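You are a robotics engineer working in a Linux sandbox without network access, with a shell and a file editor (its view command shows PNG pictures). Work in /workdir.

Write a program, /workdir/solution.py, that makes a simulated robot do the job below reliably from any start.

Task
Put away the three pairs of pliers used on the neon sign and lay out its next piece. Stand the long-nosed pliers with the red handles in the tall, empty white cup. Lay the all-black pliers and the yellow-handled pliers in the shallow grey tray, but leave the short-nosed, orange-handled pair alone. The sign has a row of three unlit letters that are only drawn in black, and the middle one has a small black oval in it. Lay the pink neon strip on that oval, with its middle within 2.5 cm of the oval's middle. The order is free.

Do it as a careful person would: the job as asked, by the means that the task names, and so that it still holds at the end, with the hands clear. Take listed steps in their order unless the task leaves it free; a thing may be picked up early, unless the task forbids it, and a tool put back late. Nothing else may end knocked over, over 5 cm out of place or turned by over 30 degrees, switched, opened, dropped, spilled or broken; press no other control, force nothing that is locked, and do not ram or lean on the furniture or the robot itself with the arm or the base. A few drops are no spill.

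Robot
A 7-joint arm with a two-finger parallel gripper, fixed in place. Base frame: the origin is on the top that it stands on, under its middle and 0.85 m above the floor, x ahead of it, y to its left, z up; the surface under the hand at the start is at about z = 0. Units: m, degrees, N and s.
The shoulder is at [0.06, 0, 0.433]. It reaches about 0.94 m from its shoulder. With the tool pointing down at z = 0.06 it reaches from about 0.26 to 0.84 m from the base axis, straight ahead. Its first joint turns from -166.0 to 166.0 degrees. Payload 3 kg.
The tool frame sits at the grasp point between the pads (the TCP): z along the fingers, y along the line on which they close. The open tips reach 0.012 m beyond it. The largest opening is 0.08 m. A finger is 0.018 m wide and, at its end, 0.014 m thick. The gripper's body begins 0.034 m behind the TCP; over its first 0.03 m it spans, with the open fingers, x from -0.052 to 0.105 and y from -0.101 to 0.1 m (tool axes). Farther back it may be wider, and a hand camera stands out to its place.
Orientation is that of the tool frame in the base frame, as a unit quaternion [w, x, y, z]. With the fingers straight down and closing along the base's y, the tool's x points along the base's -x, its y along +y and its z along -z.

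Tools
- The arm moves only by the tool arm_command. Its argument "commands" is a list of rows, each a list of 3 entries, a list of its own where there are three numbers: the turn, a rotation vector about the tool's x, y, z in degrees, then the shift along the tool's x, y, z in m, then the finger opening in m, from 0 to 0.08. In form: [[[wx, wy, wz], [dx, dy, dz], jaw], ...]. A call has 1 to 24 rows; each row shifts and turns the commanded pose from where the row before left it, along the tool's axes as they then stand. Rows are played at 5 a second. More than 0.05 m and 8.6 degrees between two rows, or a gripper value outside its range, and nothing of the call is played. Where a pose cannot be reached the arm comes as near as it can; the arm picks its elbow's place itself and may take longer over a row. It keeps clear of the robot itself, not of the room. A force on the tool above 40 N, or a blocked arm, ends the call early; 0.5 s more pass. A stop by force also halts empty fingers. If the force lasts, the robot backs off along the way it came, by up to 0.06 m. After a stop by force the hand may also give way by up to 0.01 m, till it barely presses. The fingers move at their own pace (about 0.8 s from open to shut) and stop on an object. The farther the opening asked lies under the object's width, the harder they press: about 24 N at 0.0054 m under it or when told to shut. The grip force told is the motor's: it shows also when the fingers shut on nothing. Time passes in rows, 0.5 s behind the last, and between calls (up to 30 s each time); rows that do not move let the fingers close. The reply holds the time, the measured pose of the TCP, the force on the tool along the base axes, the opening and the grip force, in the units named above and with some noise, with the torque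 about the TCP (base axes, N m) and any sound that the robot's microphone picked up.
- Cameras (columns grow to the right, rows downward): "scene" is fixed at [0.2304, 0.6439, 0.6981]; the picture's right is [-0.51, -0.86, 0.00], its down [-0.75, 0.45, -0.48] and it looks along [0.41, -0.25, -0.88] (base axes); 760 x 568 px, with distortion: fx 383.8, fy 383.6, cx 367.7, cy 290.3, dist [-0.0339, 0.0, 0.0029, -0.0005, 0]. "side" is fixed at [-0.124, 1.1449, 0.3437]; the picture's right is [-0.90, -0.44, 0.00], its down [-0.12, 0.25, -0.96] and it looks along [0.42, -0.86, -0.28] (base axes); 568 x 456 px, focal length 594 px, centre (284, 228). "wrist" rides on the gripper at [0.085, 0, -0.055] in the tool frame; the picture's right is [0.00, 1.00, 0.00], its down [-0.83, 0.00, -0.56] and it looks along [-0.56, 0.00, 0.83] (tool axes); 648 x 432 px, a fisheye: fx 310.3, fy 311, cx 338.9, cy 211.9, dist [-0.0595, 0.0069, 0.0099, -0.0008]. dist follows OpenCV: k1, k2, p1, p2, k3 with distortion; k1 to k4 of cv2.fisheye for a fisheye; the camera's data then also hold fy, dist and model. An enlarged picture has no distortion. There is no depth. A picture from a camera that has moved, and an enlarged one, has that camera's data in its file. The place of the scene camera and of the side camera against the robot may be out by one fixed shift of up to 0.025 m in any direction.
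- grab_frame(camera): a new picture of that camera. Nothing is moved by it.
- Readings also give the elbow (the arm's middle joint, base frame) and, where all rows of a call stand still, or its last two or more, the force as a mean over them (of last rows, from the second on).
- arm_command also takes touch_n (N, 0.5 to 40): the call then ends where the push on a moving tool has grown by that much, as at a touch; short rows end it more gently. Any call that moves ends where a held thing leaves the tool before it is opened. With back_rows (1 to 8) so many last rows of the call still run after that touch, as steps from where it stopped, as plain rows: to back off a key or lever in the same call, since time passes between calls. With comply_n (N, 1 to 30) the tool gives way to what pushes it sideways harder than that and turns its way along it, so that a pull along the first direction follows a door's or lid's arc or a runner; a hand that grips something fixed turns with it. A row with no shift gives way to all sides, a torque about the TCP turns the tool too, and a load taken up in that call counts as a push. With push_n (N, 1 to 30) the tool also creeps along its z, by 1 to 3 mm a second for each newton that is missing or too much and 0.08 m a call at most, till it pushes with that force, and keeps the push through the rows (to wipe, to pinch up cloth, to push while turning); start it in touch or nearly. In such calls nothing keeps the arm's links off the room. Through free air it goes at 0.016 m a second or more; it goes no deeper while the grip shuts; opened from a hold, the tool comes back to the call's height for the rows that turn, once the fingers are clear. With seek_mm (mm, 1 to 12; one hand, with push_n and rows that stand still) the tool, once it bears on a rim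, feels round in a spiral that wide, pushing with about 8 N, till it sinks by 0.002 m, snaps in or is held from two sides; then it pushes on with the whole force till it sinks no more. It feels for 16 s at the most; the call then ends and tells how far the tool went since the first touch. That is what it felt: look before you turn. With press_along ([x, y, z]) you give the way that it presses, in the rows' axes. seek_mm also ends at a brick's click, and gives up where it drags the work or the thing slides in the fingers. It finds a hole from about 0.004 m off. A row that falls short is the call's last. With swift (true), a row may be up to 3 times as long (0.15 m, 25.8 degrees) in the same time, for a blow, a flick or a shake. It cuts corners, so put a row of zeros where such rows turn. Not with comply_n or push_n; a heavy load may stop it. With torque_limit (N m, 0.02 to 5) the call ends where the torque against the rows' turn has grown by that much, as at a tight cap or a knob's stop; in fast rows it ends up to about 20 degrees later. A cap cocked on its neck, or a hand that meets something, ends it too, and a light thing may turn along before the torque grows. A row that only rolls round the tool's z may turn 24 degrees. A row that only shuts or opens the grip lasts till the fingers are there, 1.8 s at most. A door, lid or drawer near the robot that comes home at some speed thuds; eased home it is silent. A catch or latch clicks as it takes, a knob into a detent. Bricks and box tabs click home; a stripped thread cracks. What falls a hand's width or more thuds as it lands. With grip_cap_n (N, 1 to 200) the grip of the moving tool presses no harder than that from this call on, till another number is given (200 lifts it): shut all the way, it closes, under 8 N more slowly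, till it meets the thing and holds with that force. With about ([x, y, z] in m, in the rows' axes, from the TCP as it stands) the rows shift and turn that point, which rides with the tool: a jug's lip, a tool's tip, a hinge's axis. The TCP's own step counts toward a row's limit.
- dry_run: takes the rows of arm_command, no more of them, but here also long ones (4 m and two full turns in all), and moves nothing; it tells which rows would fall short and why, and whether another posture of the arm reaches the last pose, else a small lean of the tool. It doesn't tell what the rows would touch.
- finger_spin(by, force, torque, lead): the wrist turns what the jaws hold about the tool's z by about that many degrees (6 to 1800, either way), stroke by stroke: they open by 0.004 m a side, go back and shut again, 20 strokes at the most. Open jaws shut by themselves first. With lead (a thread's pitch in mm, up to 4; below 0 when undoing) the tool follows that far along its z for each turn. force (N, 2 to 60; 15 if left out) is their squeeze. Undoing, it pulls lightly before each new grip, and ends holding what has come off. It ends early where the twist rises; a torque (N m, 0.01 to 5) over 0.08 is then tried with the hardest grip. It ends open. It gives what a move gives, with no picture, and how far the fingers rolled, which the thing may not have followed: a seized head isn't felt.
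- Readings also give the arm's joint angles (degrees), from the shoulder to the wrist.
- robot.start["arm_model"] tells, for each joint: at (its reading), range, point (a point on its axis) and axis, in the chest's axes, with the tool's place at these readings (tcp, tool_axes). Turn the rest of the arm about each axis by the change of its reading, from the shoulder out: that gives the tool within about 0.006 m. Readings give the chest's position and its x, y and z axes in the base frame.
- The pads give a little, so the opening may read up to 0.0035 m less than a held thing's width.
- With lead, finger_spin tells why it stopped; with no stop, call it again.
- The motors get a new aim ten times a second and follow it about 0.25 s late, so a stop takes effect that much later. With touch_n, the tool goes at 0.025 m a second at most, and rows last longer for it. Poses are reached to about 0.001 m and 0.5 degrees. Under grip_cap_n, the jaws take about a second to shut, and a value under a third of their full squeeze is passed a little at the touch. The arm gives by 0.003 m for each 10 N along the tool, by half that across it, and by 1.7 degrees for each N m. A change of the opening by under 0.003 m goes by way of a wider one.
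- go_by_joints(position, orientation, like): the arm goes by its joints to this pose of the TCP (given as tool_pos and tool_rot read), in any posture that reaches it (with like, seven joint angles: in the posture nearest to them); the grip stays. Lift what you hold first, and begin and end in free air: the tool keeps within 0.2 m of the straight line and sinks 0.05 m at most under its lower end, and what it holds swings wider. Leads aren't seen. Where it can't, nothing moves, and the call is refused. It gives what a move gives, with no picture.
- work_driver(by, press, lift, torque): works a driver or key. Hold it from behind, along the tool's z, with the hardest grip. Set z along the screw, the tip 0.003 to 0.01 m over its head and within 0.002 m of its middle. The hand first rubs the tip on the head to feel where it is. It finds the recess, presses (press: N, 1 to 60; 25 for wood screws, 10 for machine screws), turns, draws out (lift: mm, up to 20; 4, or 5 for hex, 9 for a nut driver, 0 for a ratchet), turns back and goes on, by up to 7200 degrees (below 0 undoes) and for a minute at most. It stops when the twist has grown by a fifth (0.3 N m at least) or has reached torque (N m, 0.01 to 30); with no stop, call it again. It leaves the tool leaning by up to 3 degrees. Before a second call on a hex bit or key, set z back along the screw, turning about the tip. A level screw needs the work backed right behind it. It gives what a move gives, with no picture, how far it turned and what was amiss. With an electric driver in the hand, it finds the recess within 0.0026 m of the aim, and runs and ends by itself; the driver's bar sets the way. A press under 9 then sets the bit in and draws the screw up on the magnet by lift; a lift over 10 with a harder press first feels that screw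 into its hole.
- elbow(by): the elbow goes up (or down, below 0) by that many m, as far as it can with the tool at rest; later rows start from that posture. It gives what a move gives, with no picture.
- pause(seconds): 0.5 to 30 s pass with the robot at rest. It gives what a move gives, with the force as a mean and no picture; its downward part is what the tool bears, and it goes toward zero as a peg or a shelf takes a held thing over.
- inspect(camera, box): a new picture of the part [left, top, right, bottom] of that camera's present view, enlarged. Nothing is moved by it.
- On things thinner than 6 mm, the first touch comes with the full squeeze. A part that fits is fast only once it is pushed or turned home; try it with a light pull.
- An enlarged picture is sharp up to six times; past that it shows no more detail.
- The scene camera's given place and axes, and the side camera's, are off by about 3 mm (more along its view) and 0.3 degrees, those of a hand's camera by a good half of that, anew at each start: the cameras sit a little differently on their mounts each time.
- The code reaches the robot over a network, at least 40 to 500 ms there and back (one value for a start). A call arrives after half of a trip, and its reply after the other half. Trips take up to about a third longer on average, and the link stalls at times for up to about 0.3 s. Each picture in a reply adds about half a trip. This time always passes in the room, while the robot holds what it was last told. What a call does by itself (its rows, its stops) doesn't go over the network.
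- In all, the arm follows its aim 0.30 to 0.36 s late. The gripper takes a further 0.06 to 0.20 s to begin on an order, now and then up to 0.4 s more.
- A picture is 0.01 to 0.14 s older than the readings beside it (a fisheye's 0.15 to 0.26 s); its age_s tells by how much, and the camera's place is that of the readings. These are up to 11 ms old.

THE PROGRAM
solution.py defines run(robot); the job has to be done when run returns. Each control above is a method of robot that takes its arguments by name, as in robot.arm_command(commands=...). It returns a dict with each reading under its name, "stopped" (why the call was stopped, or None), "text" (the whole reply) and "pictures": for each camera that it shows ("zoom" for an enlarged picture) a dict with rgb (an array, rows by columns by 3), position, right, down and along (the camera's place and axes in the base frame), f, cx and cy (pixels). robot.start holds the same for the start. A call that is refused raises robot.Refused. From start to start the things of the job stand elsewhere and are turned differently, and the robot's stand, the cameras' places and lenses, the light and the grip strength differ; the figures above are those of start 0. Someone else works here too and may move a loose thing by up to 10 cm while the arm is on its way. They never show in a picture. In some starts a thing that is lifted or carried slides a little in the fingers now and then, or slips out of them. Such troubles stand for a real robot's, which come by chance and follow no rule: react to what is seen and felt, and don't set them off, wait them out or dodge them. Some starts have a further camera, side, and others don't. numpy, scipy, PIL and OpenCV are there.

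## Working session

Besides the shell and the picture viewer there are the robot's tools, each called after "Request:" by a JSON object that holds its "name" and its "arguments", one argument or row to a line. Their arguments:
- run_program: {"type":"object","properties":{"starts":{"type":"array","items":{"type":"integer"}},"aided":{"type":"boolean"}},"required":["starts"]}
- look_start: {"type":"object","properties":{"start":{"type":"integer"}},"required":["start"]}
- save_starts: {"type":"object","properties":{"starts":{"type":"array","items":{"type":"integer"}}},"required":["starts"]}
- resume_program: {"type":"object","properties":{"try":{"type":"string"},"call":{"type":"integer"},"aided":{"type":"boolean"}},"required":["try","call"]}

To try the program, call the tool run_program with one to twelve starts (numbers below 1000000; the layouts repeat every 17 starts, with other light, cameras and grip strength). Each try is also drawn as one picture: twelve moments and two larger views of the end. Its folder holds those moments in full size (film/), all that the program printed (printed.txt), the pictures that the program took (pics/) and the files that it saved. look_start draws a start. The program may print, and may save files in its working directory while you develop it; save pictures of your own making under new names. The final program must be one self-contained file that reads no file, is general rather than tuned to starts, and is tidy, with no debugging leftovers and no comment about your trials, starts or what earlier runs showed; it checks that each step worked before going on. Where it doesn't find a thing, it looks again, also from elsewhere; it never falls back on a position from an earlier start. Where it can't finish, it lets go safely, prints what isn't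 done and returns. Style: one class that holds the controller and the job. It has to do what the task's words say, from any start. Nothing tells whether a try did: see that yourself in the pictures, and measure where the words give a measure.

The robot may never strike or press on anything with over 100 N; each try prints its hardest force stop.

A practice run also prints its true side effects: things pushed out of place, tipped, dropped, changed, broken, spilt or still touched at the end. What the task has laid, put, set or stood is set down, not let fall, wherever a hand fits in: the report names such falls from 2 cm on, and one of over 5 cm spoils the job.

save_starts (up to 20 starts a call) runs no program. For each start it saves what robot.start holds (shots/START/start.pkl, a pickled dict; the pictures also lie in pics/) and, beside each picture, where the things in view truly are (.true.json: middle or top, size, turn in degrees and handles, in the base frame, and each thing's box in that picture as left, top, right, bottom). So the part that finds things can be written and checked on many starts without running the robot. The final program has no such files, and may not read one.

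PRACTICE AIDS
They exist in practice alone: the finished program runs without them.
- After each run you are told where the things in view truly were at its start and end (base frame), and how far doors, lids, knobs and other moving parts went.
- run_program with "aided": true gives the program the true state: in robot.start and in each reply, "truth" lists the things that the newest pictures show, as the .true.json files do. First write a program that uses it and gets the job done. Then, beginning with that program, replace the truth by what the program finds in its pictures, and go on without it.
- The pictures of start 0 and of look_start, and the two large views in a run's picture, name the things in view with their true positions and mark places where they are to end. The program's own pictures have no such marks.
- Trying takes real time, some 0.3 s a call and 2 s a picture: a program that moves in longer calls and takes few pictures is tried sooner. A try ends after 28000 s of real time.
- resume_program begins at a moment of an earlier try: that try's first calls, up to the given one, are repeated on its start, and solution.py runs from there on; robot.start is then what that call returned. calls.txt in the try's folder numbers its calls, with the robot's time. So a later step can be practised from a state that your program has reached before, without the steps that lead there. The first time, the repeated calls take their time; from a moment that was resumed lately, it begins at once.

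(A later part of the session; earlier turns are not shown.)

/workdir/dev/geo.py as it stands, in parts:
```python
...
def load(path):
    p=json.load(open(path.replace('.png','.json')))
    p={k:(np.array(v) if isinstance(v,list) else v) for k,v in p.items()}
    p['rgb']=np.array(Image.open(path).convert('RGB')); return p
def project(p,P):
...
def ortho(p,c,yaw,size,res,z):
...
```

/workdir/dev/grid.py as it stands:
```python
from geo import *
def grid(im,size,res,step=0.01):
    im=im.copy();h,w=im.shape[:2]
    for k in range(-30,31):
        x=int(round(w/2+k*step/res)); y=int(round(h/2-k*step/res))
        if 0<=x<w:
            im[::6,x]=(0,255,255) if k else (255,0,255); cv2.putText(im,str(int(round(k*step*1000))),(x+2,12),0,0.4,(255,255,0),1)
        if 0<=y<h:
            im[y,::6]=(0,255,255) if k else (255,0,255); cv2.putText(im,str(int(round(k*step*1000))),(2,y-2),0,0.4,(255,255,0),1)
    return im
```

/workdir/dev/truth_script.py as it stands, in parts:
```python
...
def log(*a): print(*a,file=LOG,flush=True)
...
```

View /workdir/dev/a.png

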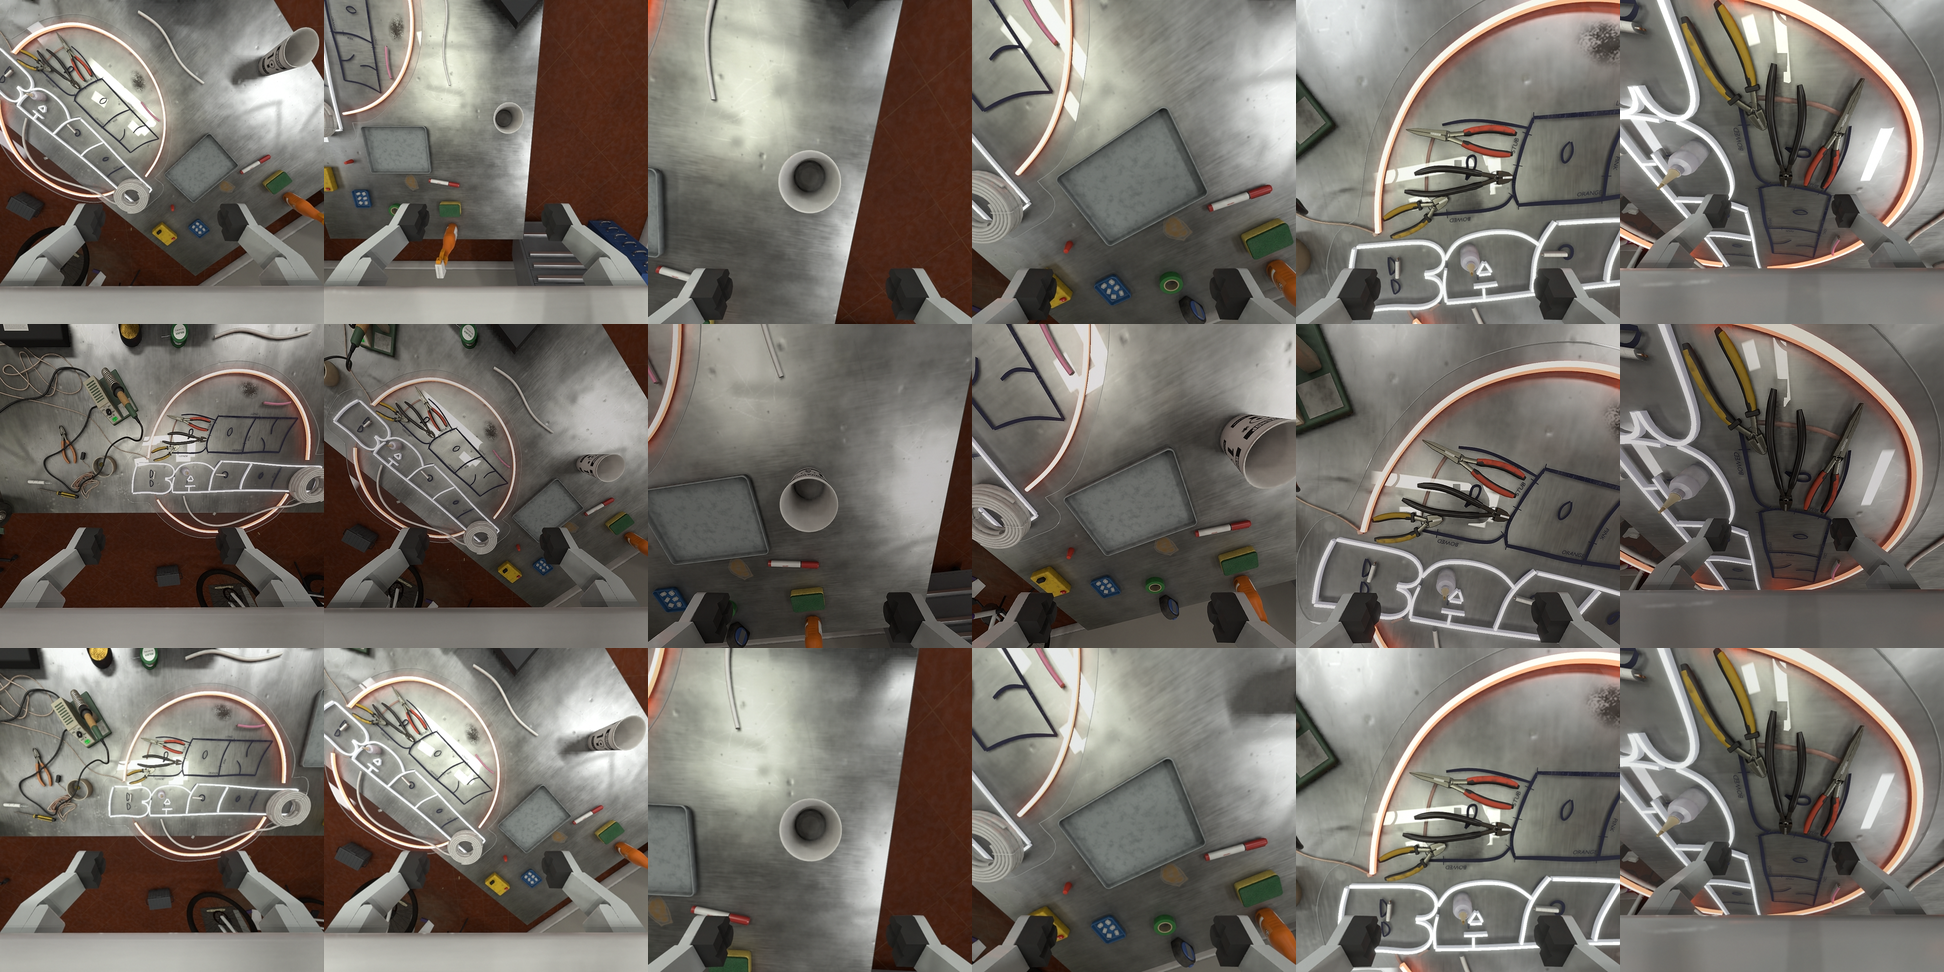

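```bash
cd /workdir/dev; python3 - <<'E'
from grid import *
P=lambda n: load(f'../runs/003_start0/pics/{n}_zoom.png')
g=lambda im:(255*(im/255.)**0.7).astype(np.uint8)
def panel(p,c,yaw,size,res,z,step=0.01): return grid(g(ortho(p,c,yaw,size,res,z)),size,res,step)
a=panel(P('014'),(0.503,0.16),90,(0.56,0.22),0.0004,0.004,0.02)
b=panel(P('017'),(0.397,0.328),90,(0.14,0.05),0.0002,0.012)
c=panel(P('021'),(0.412,0.65),0,(0.28,0.22),0.0004,0.02,0.01)
M=np.zeros((1100,1400,3),np.uint8)
M[:a.shape[0],:a.shape[1]]=a;M[550:550+b.shape[0],:b.shape[1]]=b;M[550:550+c.shape[0],700:700+c.shape[1]]=c
Image.fromarray(M).save('a.png')
E
```

```text
(no output)
```

View /workdir/dev/a.png

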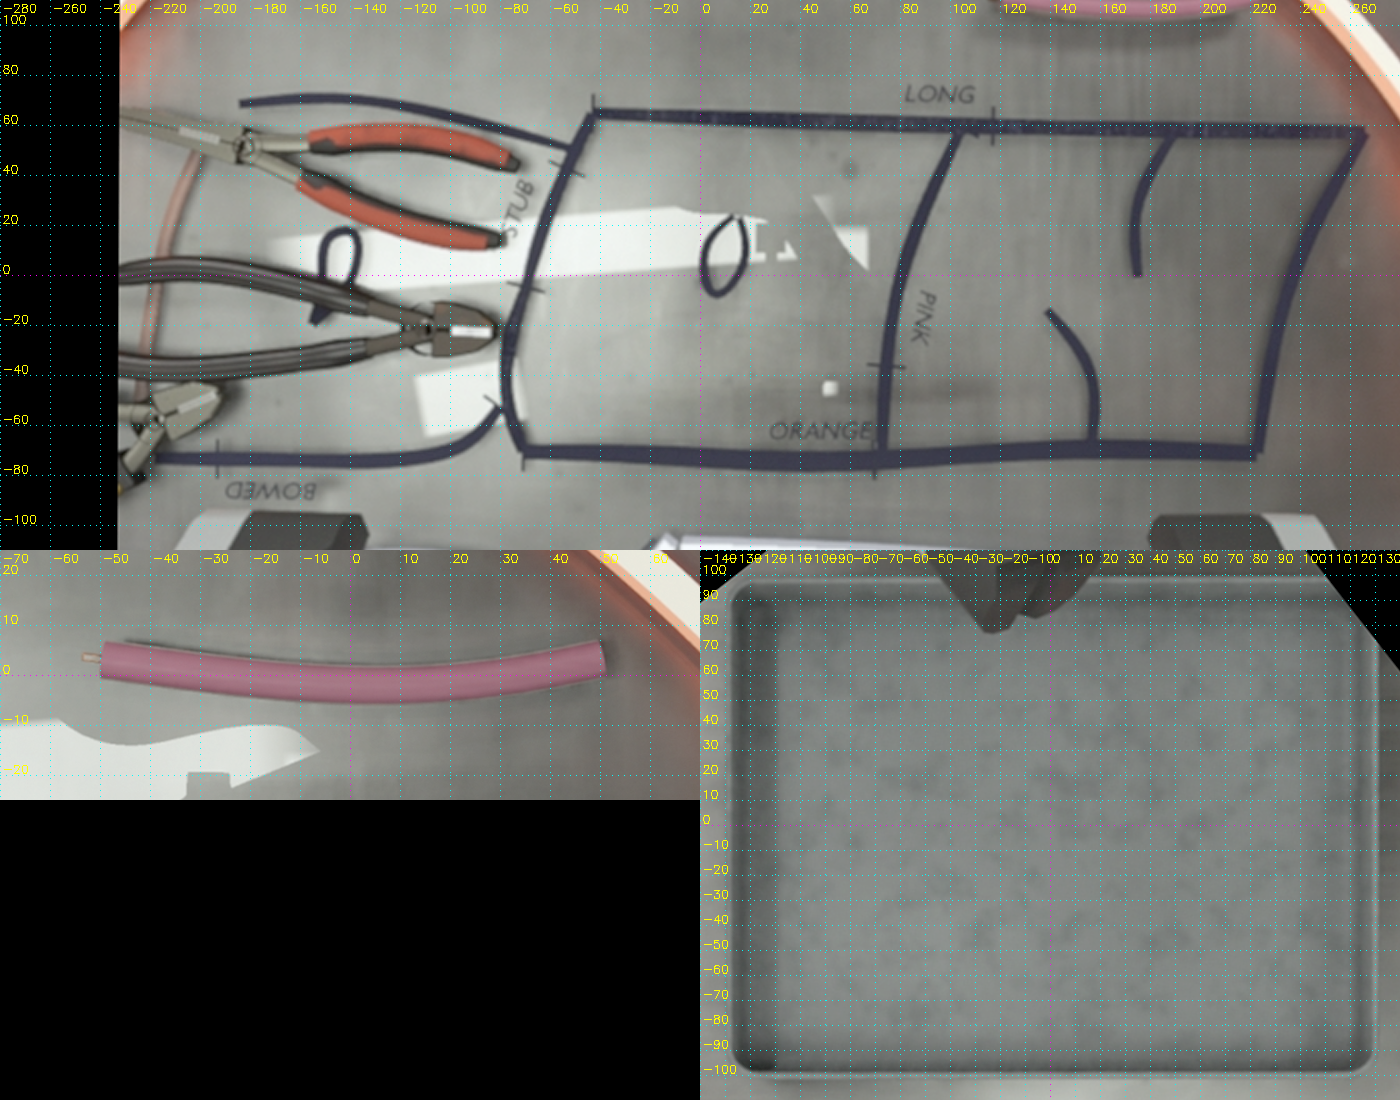

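```bash
cd /workdir
cd dev; python3 - <<'E'
from grid import *
import glob
rows=[]
for s in (1,2,5,11,25,44,63,82):
    f=sorted(glob.glob(f'../runs/007_start{s}/pics/*zoom.png')); meta=json.load(open(f'../runs/007_start{s}/meta.json'))
    T={t['name']:t for t in meta[0][1]}
    t=T['black side pliers']; c=np.array(t['centre'][:2]); rot=t['yaw']-87; a=np.radians(rot); Rm=np.array([[np.cos(a),-np.sin(a)],[np.sin(a),np.cos(a)]])
    W=lambda x,y: c+Rm@(np.array([x,y])-[0.528,-0.007])
    out=[]
    for name,fi,xy in [('red',7,(0.4465,0.05)),('redfar',1 if s!=5 else 0,(0.4465,0.05)),('yel',7,(0.5515,-0.1)),('pink',6,(0.399,0.328)),('blk',7,(0.5365,-0.03)),('line',7,(0.577,0.19))]:
        p=load(f[fi]); l=np.log(cv2.GaussianBlur(p['rgb'].astype(np.float32),(0,0),0.8)+8); ch=np.stack([l[...,0]-l[...,1],l[...,1]-l[...,2]],-1)
        grey=(np.linalg.norm(ch,axis=2)<0.3); med=np.median(ch[grey],0)
        u,v=project(p,np.r_[W(*xy),0.011]).round().astype(int)
        win=(ch-med)[v-2:v+3,u-2:u+3].reshape(-1,2); k=win[np.argmax(np.linalg.norm(win,axis=1))] if name not in('blk',) else win[12]
        out.append(f'{name} {np.linalg.norm(k):.2f}@{np.degrees(np.arctan2(k[1],k[0])):.0f}')
    p=load(f[1 if s!=5 else 0]); im=ortho(p,W(0.52,-0.36),90+rot,(0.2,0.2),0.001,0.006); rows.append(im)
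    l=np.log(im.astype(np.float32)+8); ch=np.stack([l[...,0]-l[...,1],l[...,1]-l[...,2]],-1).reshape(-1,2)-med
    k=np.median(ch[np.argsort(-np.linalg.norm(ch,axis=1))[:200]],0)
    print(s,med.round(2),*out,f'orange {np.linalg.norm(k):.2f}@{np.degrees(np.arctan2(k[1],k[0])):.0f}')
Image.fromarray(np.hstack(rows)).save('a.png')
E
```

```text
1 [-0.    0.05] red 0.85@14 redfar 0.71@16 yel 0.76@75 pink 0.46@-24 blk 0.02@15 line 0.29@-90 orange 1.20@139
2 [-0.    0.05] red 0.81@15 redfar 0.72@14 yel 0.85@76 pink 0.46@-23 blk 0.03@9 line 0.30@-90 orange 1.21@140
5 [-0.    0.05] red 0.85@16 redfar 0.71@15 yel 0.49@72 pink 0.47@-23 blk 0.04@5 line 0.30@-90 orange 1.29@140
11 [0.02 0.05] red 0.86@17 redfar 0.74@13 yel 0.06@72 pink 0.46@-25 blk 0.09@46 line 0.31@-88 orange 1.47@142
25 [0.02 0.05] red 0.86@15 redfar 0.72@14 yel 0.15@70 pink 0.46@-24 blk 0.04@11 line 0.29@-88 orange 1.05@138
44 [0.02 0.06] red 0.79@14 redfar 0.70@14 yel 0.82@76 pink 0.45@-23 blk 0.02@51 line 0.30@-89 orange 1.11@138
63 [-0.    0.05] red 0.83@15 redfar 0.73@15 yel 0.57@74 pink 0.45@-24 blk 0.03@-2 line 0.30@-93 orange 1.20@140
82 [0.04 0.07] red 0.81@16 redfar 0.72@14 yel 0.80@76 pink 0.47@-24 blk 0.04@19 line 0.29@-89 orange 1.43@142
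```

View /workdir/dev/a.png

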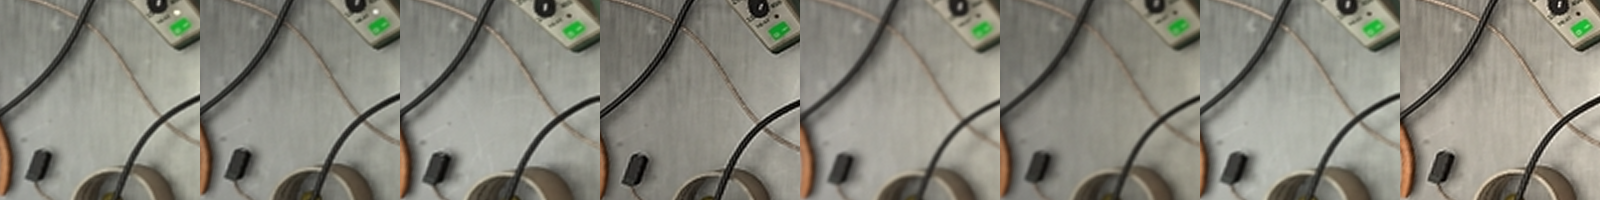

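```bash
cd /workdir
cat > dev/vis.py <<'E'
import cv2
import numpy as np
from scipy.spatial.transform import Rotation

MM = 0.001
UP = np.array([0.0, 0.0, 1.0])
PLIERS = {
    "black": dict(handle=[(-24, 8.5), (-50, 13.7), (-77, 18.4), (-97, 19.8), (-117, 18.6), (-131, 15.7)],
                  end=(-152, 12), head=[(-24, 12), (-5, 5), (0, 11), (14, 10), (26, 3)]),
    "yellow": dict(handle=[(-24, 13.5), (-40, 17.7), (-58, 19.9), (-76, 18.8), (-88, 16.5)],
                   end=(-93, 16), head=[(-24, 20), (-17, 20), (-5, 6), (0, 10), (14, 9), (26, 3)]),
    "red": dict(handle=[(-25, 7.5), (-43, 12), (-65, 16.5), (-85, 17.3), (-102, 16)],
                end=(-106, 15.5), head=[(-25, 11), (0, 7), (20, 6), (45, 5), (64, 2)]),
}
STRIP = [(-50, 3), (-25, -0.6), (0, -2), (25, -0.6), (50, 3)]
LETTER = [(5, [(-52, 57), (94, 53)]), (7, [(-80, -78), (30, -81), (63, -81)]),
          (5, [(-52, 57), (-65, 31), (-78, -7), (-87, -37), (-87, -57), (-81, -78)]),
          (5, [(94, 51), (80, 20), (69, -12), (64, -47), (63, -79)])]
OVAL = [(4, 16), (8, 11), (8, 2), (4, -10), (-3, -15), (-8, -11), (-8, 1), (-3, 11), (4, 16)]
TRAY = (0.129, 0.099)
CUP_RADIUS, CUP_HEIGHT = 0.0465, 0.142
HUES = {"red": 15, "yellow": 75, "pink": -24}


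def heading(angle):
    angle = np.radians(angle)
    return np.stack([np.cos(angle), np.sin(angle), np.zeros_like(angle)], -1)


def turned(points, pose):
    """Points (N, 2) of a thing's own frame at poses (..., 3) of x, y and yaw."""
    pose = np.asarray(pose, float)[..., None, :]
    z = (points[:, 0] + 1j * points[:, 1]) * np.exp(1j * np.radians(pose[..., 2]))
    return np.stack([z.real + pose[..., 0], z.imag + pose[..., 1]], -1)


def stroke_edges(width, line, step=3.0):
    """Rows of x, y, inward normal and weight along both edges of a stroke given in mm."""
    line = np.array(line, float)
    run = np.r_[0, np.cumsum(np.linalg.norm(np.diff(line, axis=0), axis=1))]
    at = np.linspace(0, run[-1], int(run[-1] / step) + 2)
    mid = np.stack([np.interp(at, run, line[:, k]) for k in (0, 1)], 1)
    along = np.gradient(mid, axis=0)
    along /= np.linalg.norm(along, axis=1, keepdims=True)
    side = along[:, ::-1] * [-1, 1]
    rows = [np.c_[(mid + s * side * width / 2) * MM, -s * side, np.ones(len(mid))] for s in (1, -1)]
    rows += [np.tile(np.r_[mid[k] * MM, s * along[k], 1], (2, 1)) for k, s in ((0, 1), (-1, -1))]
    return np.vstack(rows)


def ring_edges(radius, weight):
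    out = heading(np.arange(0, 360, 5.0))[:, :2]
    return np.c_[radius * out, -out, np.full(len(out), weight)]


def halves(line, gape):
    line = turned(np.array(line, float), (0, 0, -gape / 2))
    return line, line * [1, -1]


class Vision:
    @staticmethod
    def outline(name, gape=0):
        if name == "black":
            spec = PLIERS[name]
            parts = [stroke_edges(10, h) for h in halves(spec["handle"], gape)] + [stroke_edges(19, [(1, 0), (19, 0)])]
        elif name in PLIERS:
            parts = [stroke_edges(7.5, h) for h in halves(np.add(PLIERS[name]["handle"], (0, 1.4)), gape)]
        elif name == "pink":
            parts = [stroke_edges(7, np.multiply(STRIP, (1, 0 if gape else 1)))]
        elif name == "letter":
            parts = [stroke_edges(w, line, 5) for w, line in LETTER] + [stroke_edges(3, OVAL)]
        elif name == "tray":
            x, y = np.array(TRAY) / MM
            parts = [stroke_edges(3, line, 6)[:-4] for s in (1, -1)
                     for line in ([(10 - x, s * y), (x - 10, s * y)], [(s * x, 10 - y), (s * x, y - 10)])]
        else:
            parts = [ring_edges(CUP_RADIUS, 1), ring_edges(CUP_RADIUS - 0.007, -0.4), ring_edges(CUP_RADIUS + 0.007, -0.4)]
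        return np.vstack(parts)

    @staticmethod
    def cue(picture, name):
        logs = np.log(cv2.GaussianBlur(picture["rgb"].astype(np.float32), (0, 0), 0.7) + 8)
        if name not in HUES:
            return -logs.max(axis=2)
        colour = logs[..., 0] - logs[..., 1] + 1j * (logs[..., 1] - logs[..., 2])
        grey = colour[np.abs(colour) < 0.3]
        colour = (colour - np.median(grey.real) - 1j * np.median(grey.imag)) * np.exp(-1j * np.radians(HUES[name]))
        return (np.abs(colour) * np.exp(-(np.angle(colour, deg=True) / 20) ** 2)).astype(np.float32)

    @staticmethod
    def sample(picture, image, points):
        """Values of an image at base-frame points (H, N, 3); NaN outside the picture."""
        x, y, z = np.moveaxis((points - picture["position"]) @ np.array([picture[k] for k in ("right", "down", "along")]).T, -1, 0)
        scale = picture["f"] / np.maximum(z, 1e-4)
        u, v = (np.clip(a * scale + picture[c], -9, 9999).astype(np.float32) for a, c in ((x, "cx"), (y, "cy")))
        return cv2.remap(image, u, v, cv2.INTER_LINEAR, borderValue=np.nan)

    def agreement(self, picture, cue, name, points, normals, weights, reach):
        def step(d):
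            return np.nan_to_num(self.sample(picture, cue, points + reach * d) - self.sample(picture, cue, points - reach * d))
        across = step(normals)
        if name in ("tray", "cup"):
            along = step(np.cross(normals, UP))
            votes = (across ** 2 - along ** 2) / (across ** 2 + along ** 2 + 0.04 ** 2)
        else:
            votes = across / np.hypot(across, 0.15)
        return votes @ weights / weights[weights > 0].sum()

    @staticmethod
    def climb(score, start, steps, rounds=5):
        grid = np.stack(np.meshgrid(*[[0, -1, 1, -2, 2] if s else [0] for s in steps]), -1).reshape(-1, len(steps))
        best = np.array(start, float)
        for k in range(rounds):
            trials = best + grid * steps * 0.55 ** k
            scores = score(trials)
            best = trials[np.argmax(scores)]
        return scores.max(), best

    def match(self, picture, name, centre, span, gape=0):
        edges, cue = self.outline(name, gape), self.cue(picture, name)
        height = {"cup": CUP_HEIGHT, "tray": 0.02, "letter": 0.004}.get(name, 0.01)
        size = np.linalg.norm(edges[:, :2], axis=1).max()
        cell = 0.003 if name == "tray" else 0.002
        n = cv2.getOptimalDFTSize(int(2 * (span + size) / cell))
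        ticks = (np.arange(n) - n // 2) * cell
        x, y = np.meshgrid(centre[0] + ticks, centre[1] + ticks)
        plan = self.sample(picture, cv2.GaussianBlur(cue, (0, 0), 0.7), np.dstack([x, y, np.full_like(x, height)]))
        gy, gx = np.nan_to_num(np.gradient(cv2.GaussianBlur(plan, (5, 5), 0.8)))
        power = 2 if name in ("tray", "cup") else 1
        field = (gx + 1j * gy) ** power
        field /= np.abs(field) + (0.015 ** 2 if power == 2 else 0.04)
        spectra = [cv2.dft(cv2.GaussianBlur(np.float32(part), (0, 0), 0.6)) for part in (field.real, field.imag)]
        best, best_yaw = np.full((n, n), -1, np.float32), np.zeros((n, n))
        for yaw in np.arange(0, {"cup": 1, "tray": 180}.get(name, 360), np.degrees(2.5 * cell / size)):
            col, row = np.round(turned(edges, (0, 0, yaw)) / cell).astype(int).T
            normal = edges[:, 4] * ((edges[:, 2] + 1j * edges[:, 3]) * np.exp(1j * np.radians(yaw))) ** power
            total = 0
            for spectrum, part in zip(spectra, (normal.real, normal.imag)):
                kernel = np.zeros((n, n), np.float32)
                np.add.at(kernel, (row, col), part)
                total = total + cv2.mulSpectrums(spectrum, cv2.dft(kernel), 0, conjB=True)
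            score = cv2.idft(total, flags=cv2.DFT_REAL_OUTPUT)
            best_yaw[score > best] = yaw
            best = np.maximum(best, score)
        best[np.hypot(x - centre[0], y - centre[1]) > span] = -1
        peaks = np.flatnonzero(best == cv2.dilate(best, np.ones((7, 7), np.uint8)))
        found = []
        for k in peaks[np.argsort(-best.flat[peaks])[:6]]:
            pose = (x.flat[k], y.flat[k], best_yaw.flat[k])
            reach = max(0.0012, 1.1 * np.linalg.norm(picture["position"] - (*pose[:2], height)) / picture["f"])

            def score(poses):
                flat = lambda xy, z: np.dstack([xy, np.full(xy.shape[:2], z)])
                return self.agreement(picture, cue, name, flat(turned(edges, poses), height),
                                      flat(turned(edges[:, 2:], poses * (0, 0, 1)), 0), edges[:, 4], reach)
            found.append(self.climb(score, pose, np.array([0.0015, 0.0015, 0 if name == "cup" else 1.0])))
        return sorted(found, key=lambda f: -f[0])
E
cat > dev/evalvis.py <<'E'
import sys,glob,time
from geo import load
from vis import *
import json
V=Vision()
REF={'black':(0.524,0.055,88.2),'yellow':(0.56,-0.051,110.8),'red':(0.453,-0.016,-101.6),'pink':(0.397,0.328,90),'letter':(0.4955,0.170,90),'tray':(0.412,0.65,0)}
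def truth(s):
    meta=json.load(open(f'../runs/007_start{s}/meta.json'));T={t['name']:t for t in meta[0][1]}
    t=T['black side pliers'];c=np.array(t['centre'][:2]);rot=t['yaw']-87
    out={k:np.r_[turned(np.array([v[:2]])-[0.528,-0.007],(*c,rot))[0],v[2]+rot] for k,v in REF.items()}
    out['cup']=np.r_[T['white pen cup']['top'][:2],0]; return out
if __name__=='__main__':
  names=sys.argv[2].split(',')
  for s in map(int,sys.argv[1].split(',')):
    f=sorted(glob.glob(f'../runs/007_start{s}/pics/*zoom.png'));T=truth(s)
    for name in names:
        line=[];t0=time.time()
        for i in [0,1,2,3]+{'cup':[4],'tray':[5],'pink':[6],'letter':[6,7]}.get(name,[7,8]):
            p=load(f[i])
            if i<4: c=np.array([0.06,0])+0.62*heading(-45+45*i)[:2];span=0.45
            else: c=T[name][:2];span=0.13
            r=V.match(p,name,c,span)
            good=[x for x in r if np.linalg.norm(x[1][:2]-T[name][:2])<0.012 and (name in('cup','tray') or abs((x[1][2]-T[name][2]+180)%360-180)<15)]
            bad=[x for x in r if np.linalg.norm(x[1][:2]-T[name][:2])>0.025 or (name not in ('cup','tray') and abs((x[1][2]-T[name][2]+180)%360-180)>30)]
            g=f'{good[0][0]:.2f}' if good else ' -- '
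            e=''
            if i>=4 and good: d=good[0][1]-T[name]; e=f'({d[0]*1e3:.1f},{d[1]*1e3:.1f},{(d[2]+90)%180-90:.1f})'
            line.append(f'{g}/{bad[0][0] if bad else 0:.2f}{e}')
        print(s,name.ljust(6),' '.join(line),f'{time.time()-t0:.0f}s',flush=True)
E
cd dev; python3 evalvis.py 1,5,11 black,yellow,red,pink,letter,tray,cup
```

```text
1 black   -- /0.65 0.96/0.72 0.88/0.60  -- /0.52 0.91/0.43(-1.3,1.3,-0.2) 0.76/0.49(0.4,-1.2,-0.3) 3s
1 yellow 0.83/0.78 0.89/0.85 0.94/0.42  -- /0.38 0.90/0.82(0.4,3.0,-2.2) 0.89/0.77(1.5,2.9,-1.8) 2s
1 red     -- /0.34 0.95/0.65 0.95/0.63  -- /0.42 0.93/0.47(-2.1,-0.7,-0.4) 0.81/0.47(0.6,-2.4,0.2) 2s
1 pink    -- /0.26  -- /0.59 0.88/0.18 0.87/0.18 0.92/0.14(-0.7,1.0,-0.4) 1s
1 letter  -- /0.30 0.90/0.48 0.92/0.47  -- /0.25 0.66/0.32(-1.3,0.8,-0.6) 0.69/0.34(-0.3,0.1,-0.8) 2s
1 tray    -- /0.46  -- /0.51 0.83/0.51 0.88/0.64 0.88/0.42(-0.1,-5.4,-0.1) 1s
1 cup     -- /0.45  -- /0.41 0.63/0.40 0.76/0.37 0.74/0.21(0.2,-2.8,0.0) 0s
5 black  0.95/0.67 0.87/0.59  -- /0.51  -- /0.61 0.92/0.42(1.4,1.0,-0.4) 0.74/0.53(-0.7,-3.6,-0.7) 2s
5 yellow 0.90/0.87  -- /0.45  -- /0.49  -- /0.07 0.89/0.81(3.6,-0.2,-2.5) 0.84/0.73(5.0,1.0,-1.7) 1s
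5 red    0.95/0.63  -- /0.63  -- /0.43  -- /0.46 0.92/0.47(-0.8,0.2,-0.0) 0.75/0.47(-2.5,-0.9,-0.3) 1s
5 pink   0.89/0.24 0.86/0.17  -- /0.43  -- /0.17 0.92/0.13(3.0,0.9,-0.5) 1s
5 letter 0.92/0.48 0.92/0.46  -- /0.25  -- /0.24 0.65/0.34(2.4,-0.2,-0.8) 0.71/0.34(1.8,0.5,-0.2) 2s
5 tray    -- /0.49 0.84/0.49 0.91/0.52  -- /0.41 0.92/0.41(1.5,-1.2,0.1) 1s
5 cup     -- /0.36  -- /0.41 0.59/0.30 0.79/0.35 0.73/0.24(0.3,-0.7,0.0) 0s
11 black   -- /0.64 0.96/0.76 0.90/0.62  -- /0.54 0.87/0.42(0.9,-2.4,0.0) 0.71/0.52(3.0,-3.9,-1.1) 2s
11 yellow  -- /0.85 0.91/0.86 0.93/0.45  -- /0.40 0.89/0.81(2.7,0.3,-1.4) 0.85/0.74(2.7,4.0,-1.4) 1s
11 red     -- /0.36 0.95/0.67 0.95/0.64  -- /0.41 0.92/0.48(0.7,-3.7,-0.0) 0.77/0.48(0.9,-2.1,0.4) 1s
11 pink    -- /0.32  -- /0.28 0.88/0.20 0.88/0.19 0.92/0.17(2.4,1.5,-0.3) 1s
11 letter  -- /0.31 0.91/0.47 0.93/0.47  -- /0.26 0.63/0.33(3.5,0.7,0.2) 0.70/0.34(1.9,-1.9,-0.5) 2s
11 tray    -- /0.47  -- /0.50 0.78/0.65 0.90/0.56  -- /0.36 1s
11 cup     -- /0.45  -- /0.38 0.67/0.40 0.84/0.37 0.93/0.26(1.3,-2.0,0.0) 0s
```

```bash
cd /workdir; ls -la . dev runs; cat dev/base.py
```

```text
.:
total 40
drwxr-xr-x  7 agent agent 4096 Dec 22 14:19 .
drwxr-xr-x 22 root  root  4096 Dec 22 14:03 ..
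drwxr-xr-x  2 agent agent 4096 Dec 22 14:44 dev
drwxr-xr-x  2 agent agent 4096 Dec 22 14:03 pics
drwxr-xr-x 15 agent agent 4096 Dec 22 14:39 runs
drwxr-xr-x 19 agent agent 4096 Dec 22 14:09 shots
-rw-r--r--  1 agent agent 4980 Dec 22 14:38 solution.py
drwxr-xr-x  3 agent agent 4096 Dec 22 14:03 start0

dev:
total 15016
drwxr-xr-x 2 agent agent    4096 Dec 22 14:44 .
drwxr-xr-x 7 agent agent    4096 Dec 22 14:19 ..
-rw-r--r-- 1 agent agent  386709 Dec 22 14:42 a.png
-rw-r--r-- 1 agent agent    3706 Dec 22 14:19 base.py
-rw-r--r-- 1 agent agent    1737 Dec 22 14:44 evalvis.py
-rw-r--r-- 1 agent agent    1839 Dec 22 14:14 geo.py
-rw-r--r-- 1 agent agent     493 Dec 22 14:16 grid.py
-rw-r--r-- 1 agent agent     574 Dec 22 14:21 ikmap.py
-rw-r--r-- 1 agent agent 3429467 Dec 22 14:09 m_scene0.png
-rw-r--r-- 1 agent agent 3360362 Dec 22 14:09 m_scene1.png
-rw-r--r-- 1 agent agent 2301022 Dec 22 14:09 m_scene2.png
-rw-r--r-- 1 agent agent 2224555 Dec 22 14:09 m_wrist0.png
-rw-r--r-- 1 agent agent 2135801 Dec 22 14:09 m_wrist1.png
-rw-r--r-- 1 agent agent 1460042 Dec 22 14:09 m_wrist2.png
-rw-r--r-- 1 agent agent     418 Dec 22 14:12 mont.py
-rw-r--r-- 1 agent agent     345 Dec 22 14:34 show.sh
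-rw-r--r-- 1 agent agent     749 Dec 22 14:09 tab.py
-rw-r--r-- 1 agent agent    6353 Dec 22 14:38 truth_script.py
-rw-r--r-- 1 agent agent    8358 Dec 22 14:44 vis.py

runs:
total 60
drwxr-xr-x 15 agent agent 4096 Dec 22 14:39 .
drwxr-xr-x  7 agent agent 4096 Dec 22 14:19 ..
drwxr-xr-x  4 agent agent 4096 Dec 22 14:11 002_start0
drwxr-xr-x  4 agent agent 4096 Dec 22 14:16 003_start0
drwxr-xr-x  4 agent agent 4096 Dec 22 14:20 004_start0
drwxr-xr-x  4 agent agent 4096 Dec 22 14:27 005_start0
drwxr-xr-x  4 agent agent 4096 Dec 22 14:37 006_start0
drwxr-xr-x  4 agent agent 4096 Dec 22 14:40 007_start1
drwxr-xr-x  4 agent agent 4096 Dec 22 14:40 007_start11
drwxr-xr-x  4 agent agent 4096 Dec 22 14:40 007_start2
drwxr-xr-x  4 agent agent 4096 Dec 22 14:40 007_start25
drwxr-xr-x  4 agent agent 4096 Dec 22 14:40 007_start44
drwxr-xr-x  4 agent agent 4096 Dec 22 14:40 007_start5
drwxr-xr-x  4 agent agent 4096 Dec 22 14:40 007_start63
drwxr-xr-x  4 agent agent 4096 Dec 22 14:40 007_start82
import numpy as np, pickle, time
from scipy.spatial.transform import Rotation as Rot
LOG=open('log.txt','w')
def log(*a): print(*a,file=LOG,flush=True)
def R_of(r):
    w,x,y,z=r['tool_rot']; return Rot.from_quat([x,y,z,w]).as_matrix()
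def down(yaw,pitch=0):
    return Rot.from_euler('z',yaw,degrees=True).as_matrix()@np.diag([-1.,1,-1])@Rot.from_euler('y',pitch,degrees=True).as_matrix()
class Arm:
    def __init__(s,robot):
        s.r=robot; s.last=robot.start; s.jaw=0.08
        m=robot.start['arm_model'];c=np.array(robot.start['chest position'])
        s.at=np.radians(m['at']);s.lim=np.radians(m['range']);s.pt=np.array(m['point'])+c;s.ax=np.array(m['axis']);s.ax/=np.linalg.norm(s.ax,axis=1,keepdims=True)
        s.tcp=np.array(m['tcp'])+c;s.ta=np.array(m['tool_axes']).T
    def fk(s,q):
        n=len(q);R=np.tile(np.eye(3),(n,1,1));t=np.zeros((n,3));A=[];P=[]
        for j in range(7):
            A.append(R@s.ax[j]);P.append(R@s.pt[j]+t)
            R=R@Rot.from_rotvec(np.outer(q[:,j]-s.at[j],s.ax[j])).as_matrix()
            t=P[-1]-R@s.pt[j]
        p=R@s.tcp+t;A=np.stack(A,1);P=np.stack(P,1)
        J=np.concatenate([np.cross(A,p[:,None]-P),A],2).transpose(0,2,1)
        return p,R@s.ta,J
    def ik(s,p,R):
        p=np.atleast_2d(p);R=R.reshape(-1,3,3);n=len(p)
        az=np.arctan2(p[:,1],p[:,0]-0.06)
        q=np.tile(np.radians([0,25,0,110,0,45,0]),(n,1));q[:,0]=az
        yaw=np.arctan2(-R[:,0,1],R[:,1,1])
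        q[:,6]=np.clip((az-yaw+np.radians(225))%(2*np.pi)-np.radians(225),*s.lim[6])
        for it in range(80):
            pp,RR,J=s.fk(q)
            e=np.concatenate([p-pp,0.3*Rot.from_matrix(R@RR.transpose(0,2,1)).as_rotvec()],1);J[:,3:]*=0.3
            Jp=J.transpose(0,2,1)@np.linalg.inv(J@J.transpose(0,2,1)+4e-4*np.eye(6))
            pull=np.zeros_like(q)
            if it<60: pull[:,2]=-0.3*q[:,2]
            dq=pull+(Jp@(e-(J@pull[...,None])[...,0])[...,None])[...,0]
            dq/=np.maximum(1,np.abs(dq).max(1,keepdims=True)/0.3)
            q=np.clip(q+dq,s.lim[:,0]+0.05,s.lim[:,1]-0.05)
        return np.degrees(q),np.linalg.norm(e,axis=1)
    def note(s,what,p):
        r=s.last
        log(what,np.round(p,4),'->',r['time_s'],r['tool_pos'],r['stopped'],r['joint angles'],'F',r['force'],r['torque'],'w',r['width'],r['grip_force'], [l for l in r['text'].split('\n') if l.split(':')[0] not in ('time_s','tool_pos','tool_rot','force','torque','width','grip_force','joint angles','elbow','chest position','chest axes',"joints allow a turn about the tool's z of")])
    def go(s,p,R):
        q,e=s.ik(p,R);x,y,z,w=Rot.from_matrix(R).as_quat()
        log('ik',q.round(1),e)
        s.last=s.r.go_by_joints(position=list(map(float,p)),orientation=[w,x,y,z],like=q[0].tolist())
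        s.note('go',p); return s.last
    def move(s,p,R,step=0.045,ang=8.0,**kw):
        p0=np.array(s.last['tool_pos']);R0=R_of(s.last)
        rv=Rot.from_matrix(R0.T@R).as_rotvec()
        n=int(max(1,np.ceil(np.linalg.norm(p-p0)/step),np.ceil(np.degrees(np.linalg.norm(rv))/ang)))
        rows=[]
        for i in range(n):
            Ri=R0@Rot.from_rotvec(rv*i/n).as_matrix()
            rows.append([np.degrees(rv/n).tolist(),(Ri.T@(p-p0)/n).tolist(),s.jaw])
        for i in range(0,n,24):
            s.last=s.r.arm_command(commands=rows[i:i+24],**kw)
            if s.last['stopped']: break
        s.note('move',p)
        return s.last
    def grip(s,w,**kw):
        s.jaw=w; s.last=s.r.arm_command(commands=[[[0,0,0],[0,0,0],w]]*3,**kw); s.note('grip',w)
    def truth(s,*names):
        for t in s.last['truth']:
            if any(n in t['name'] for n in names): log('   ',{k:v for k,v in t.items() if k not in('box','size','moves','shut_open')})
```

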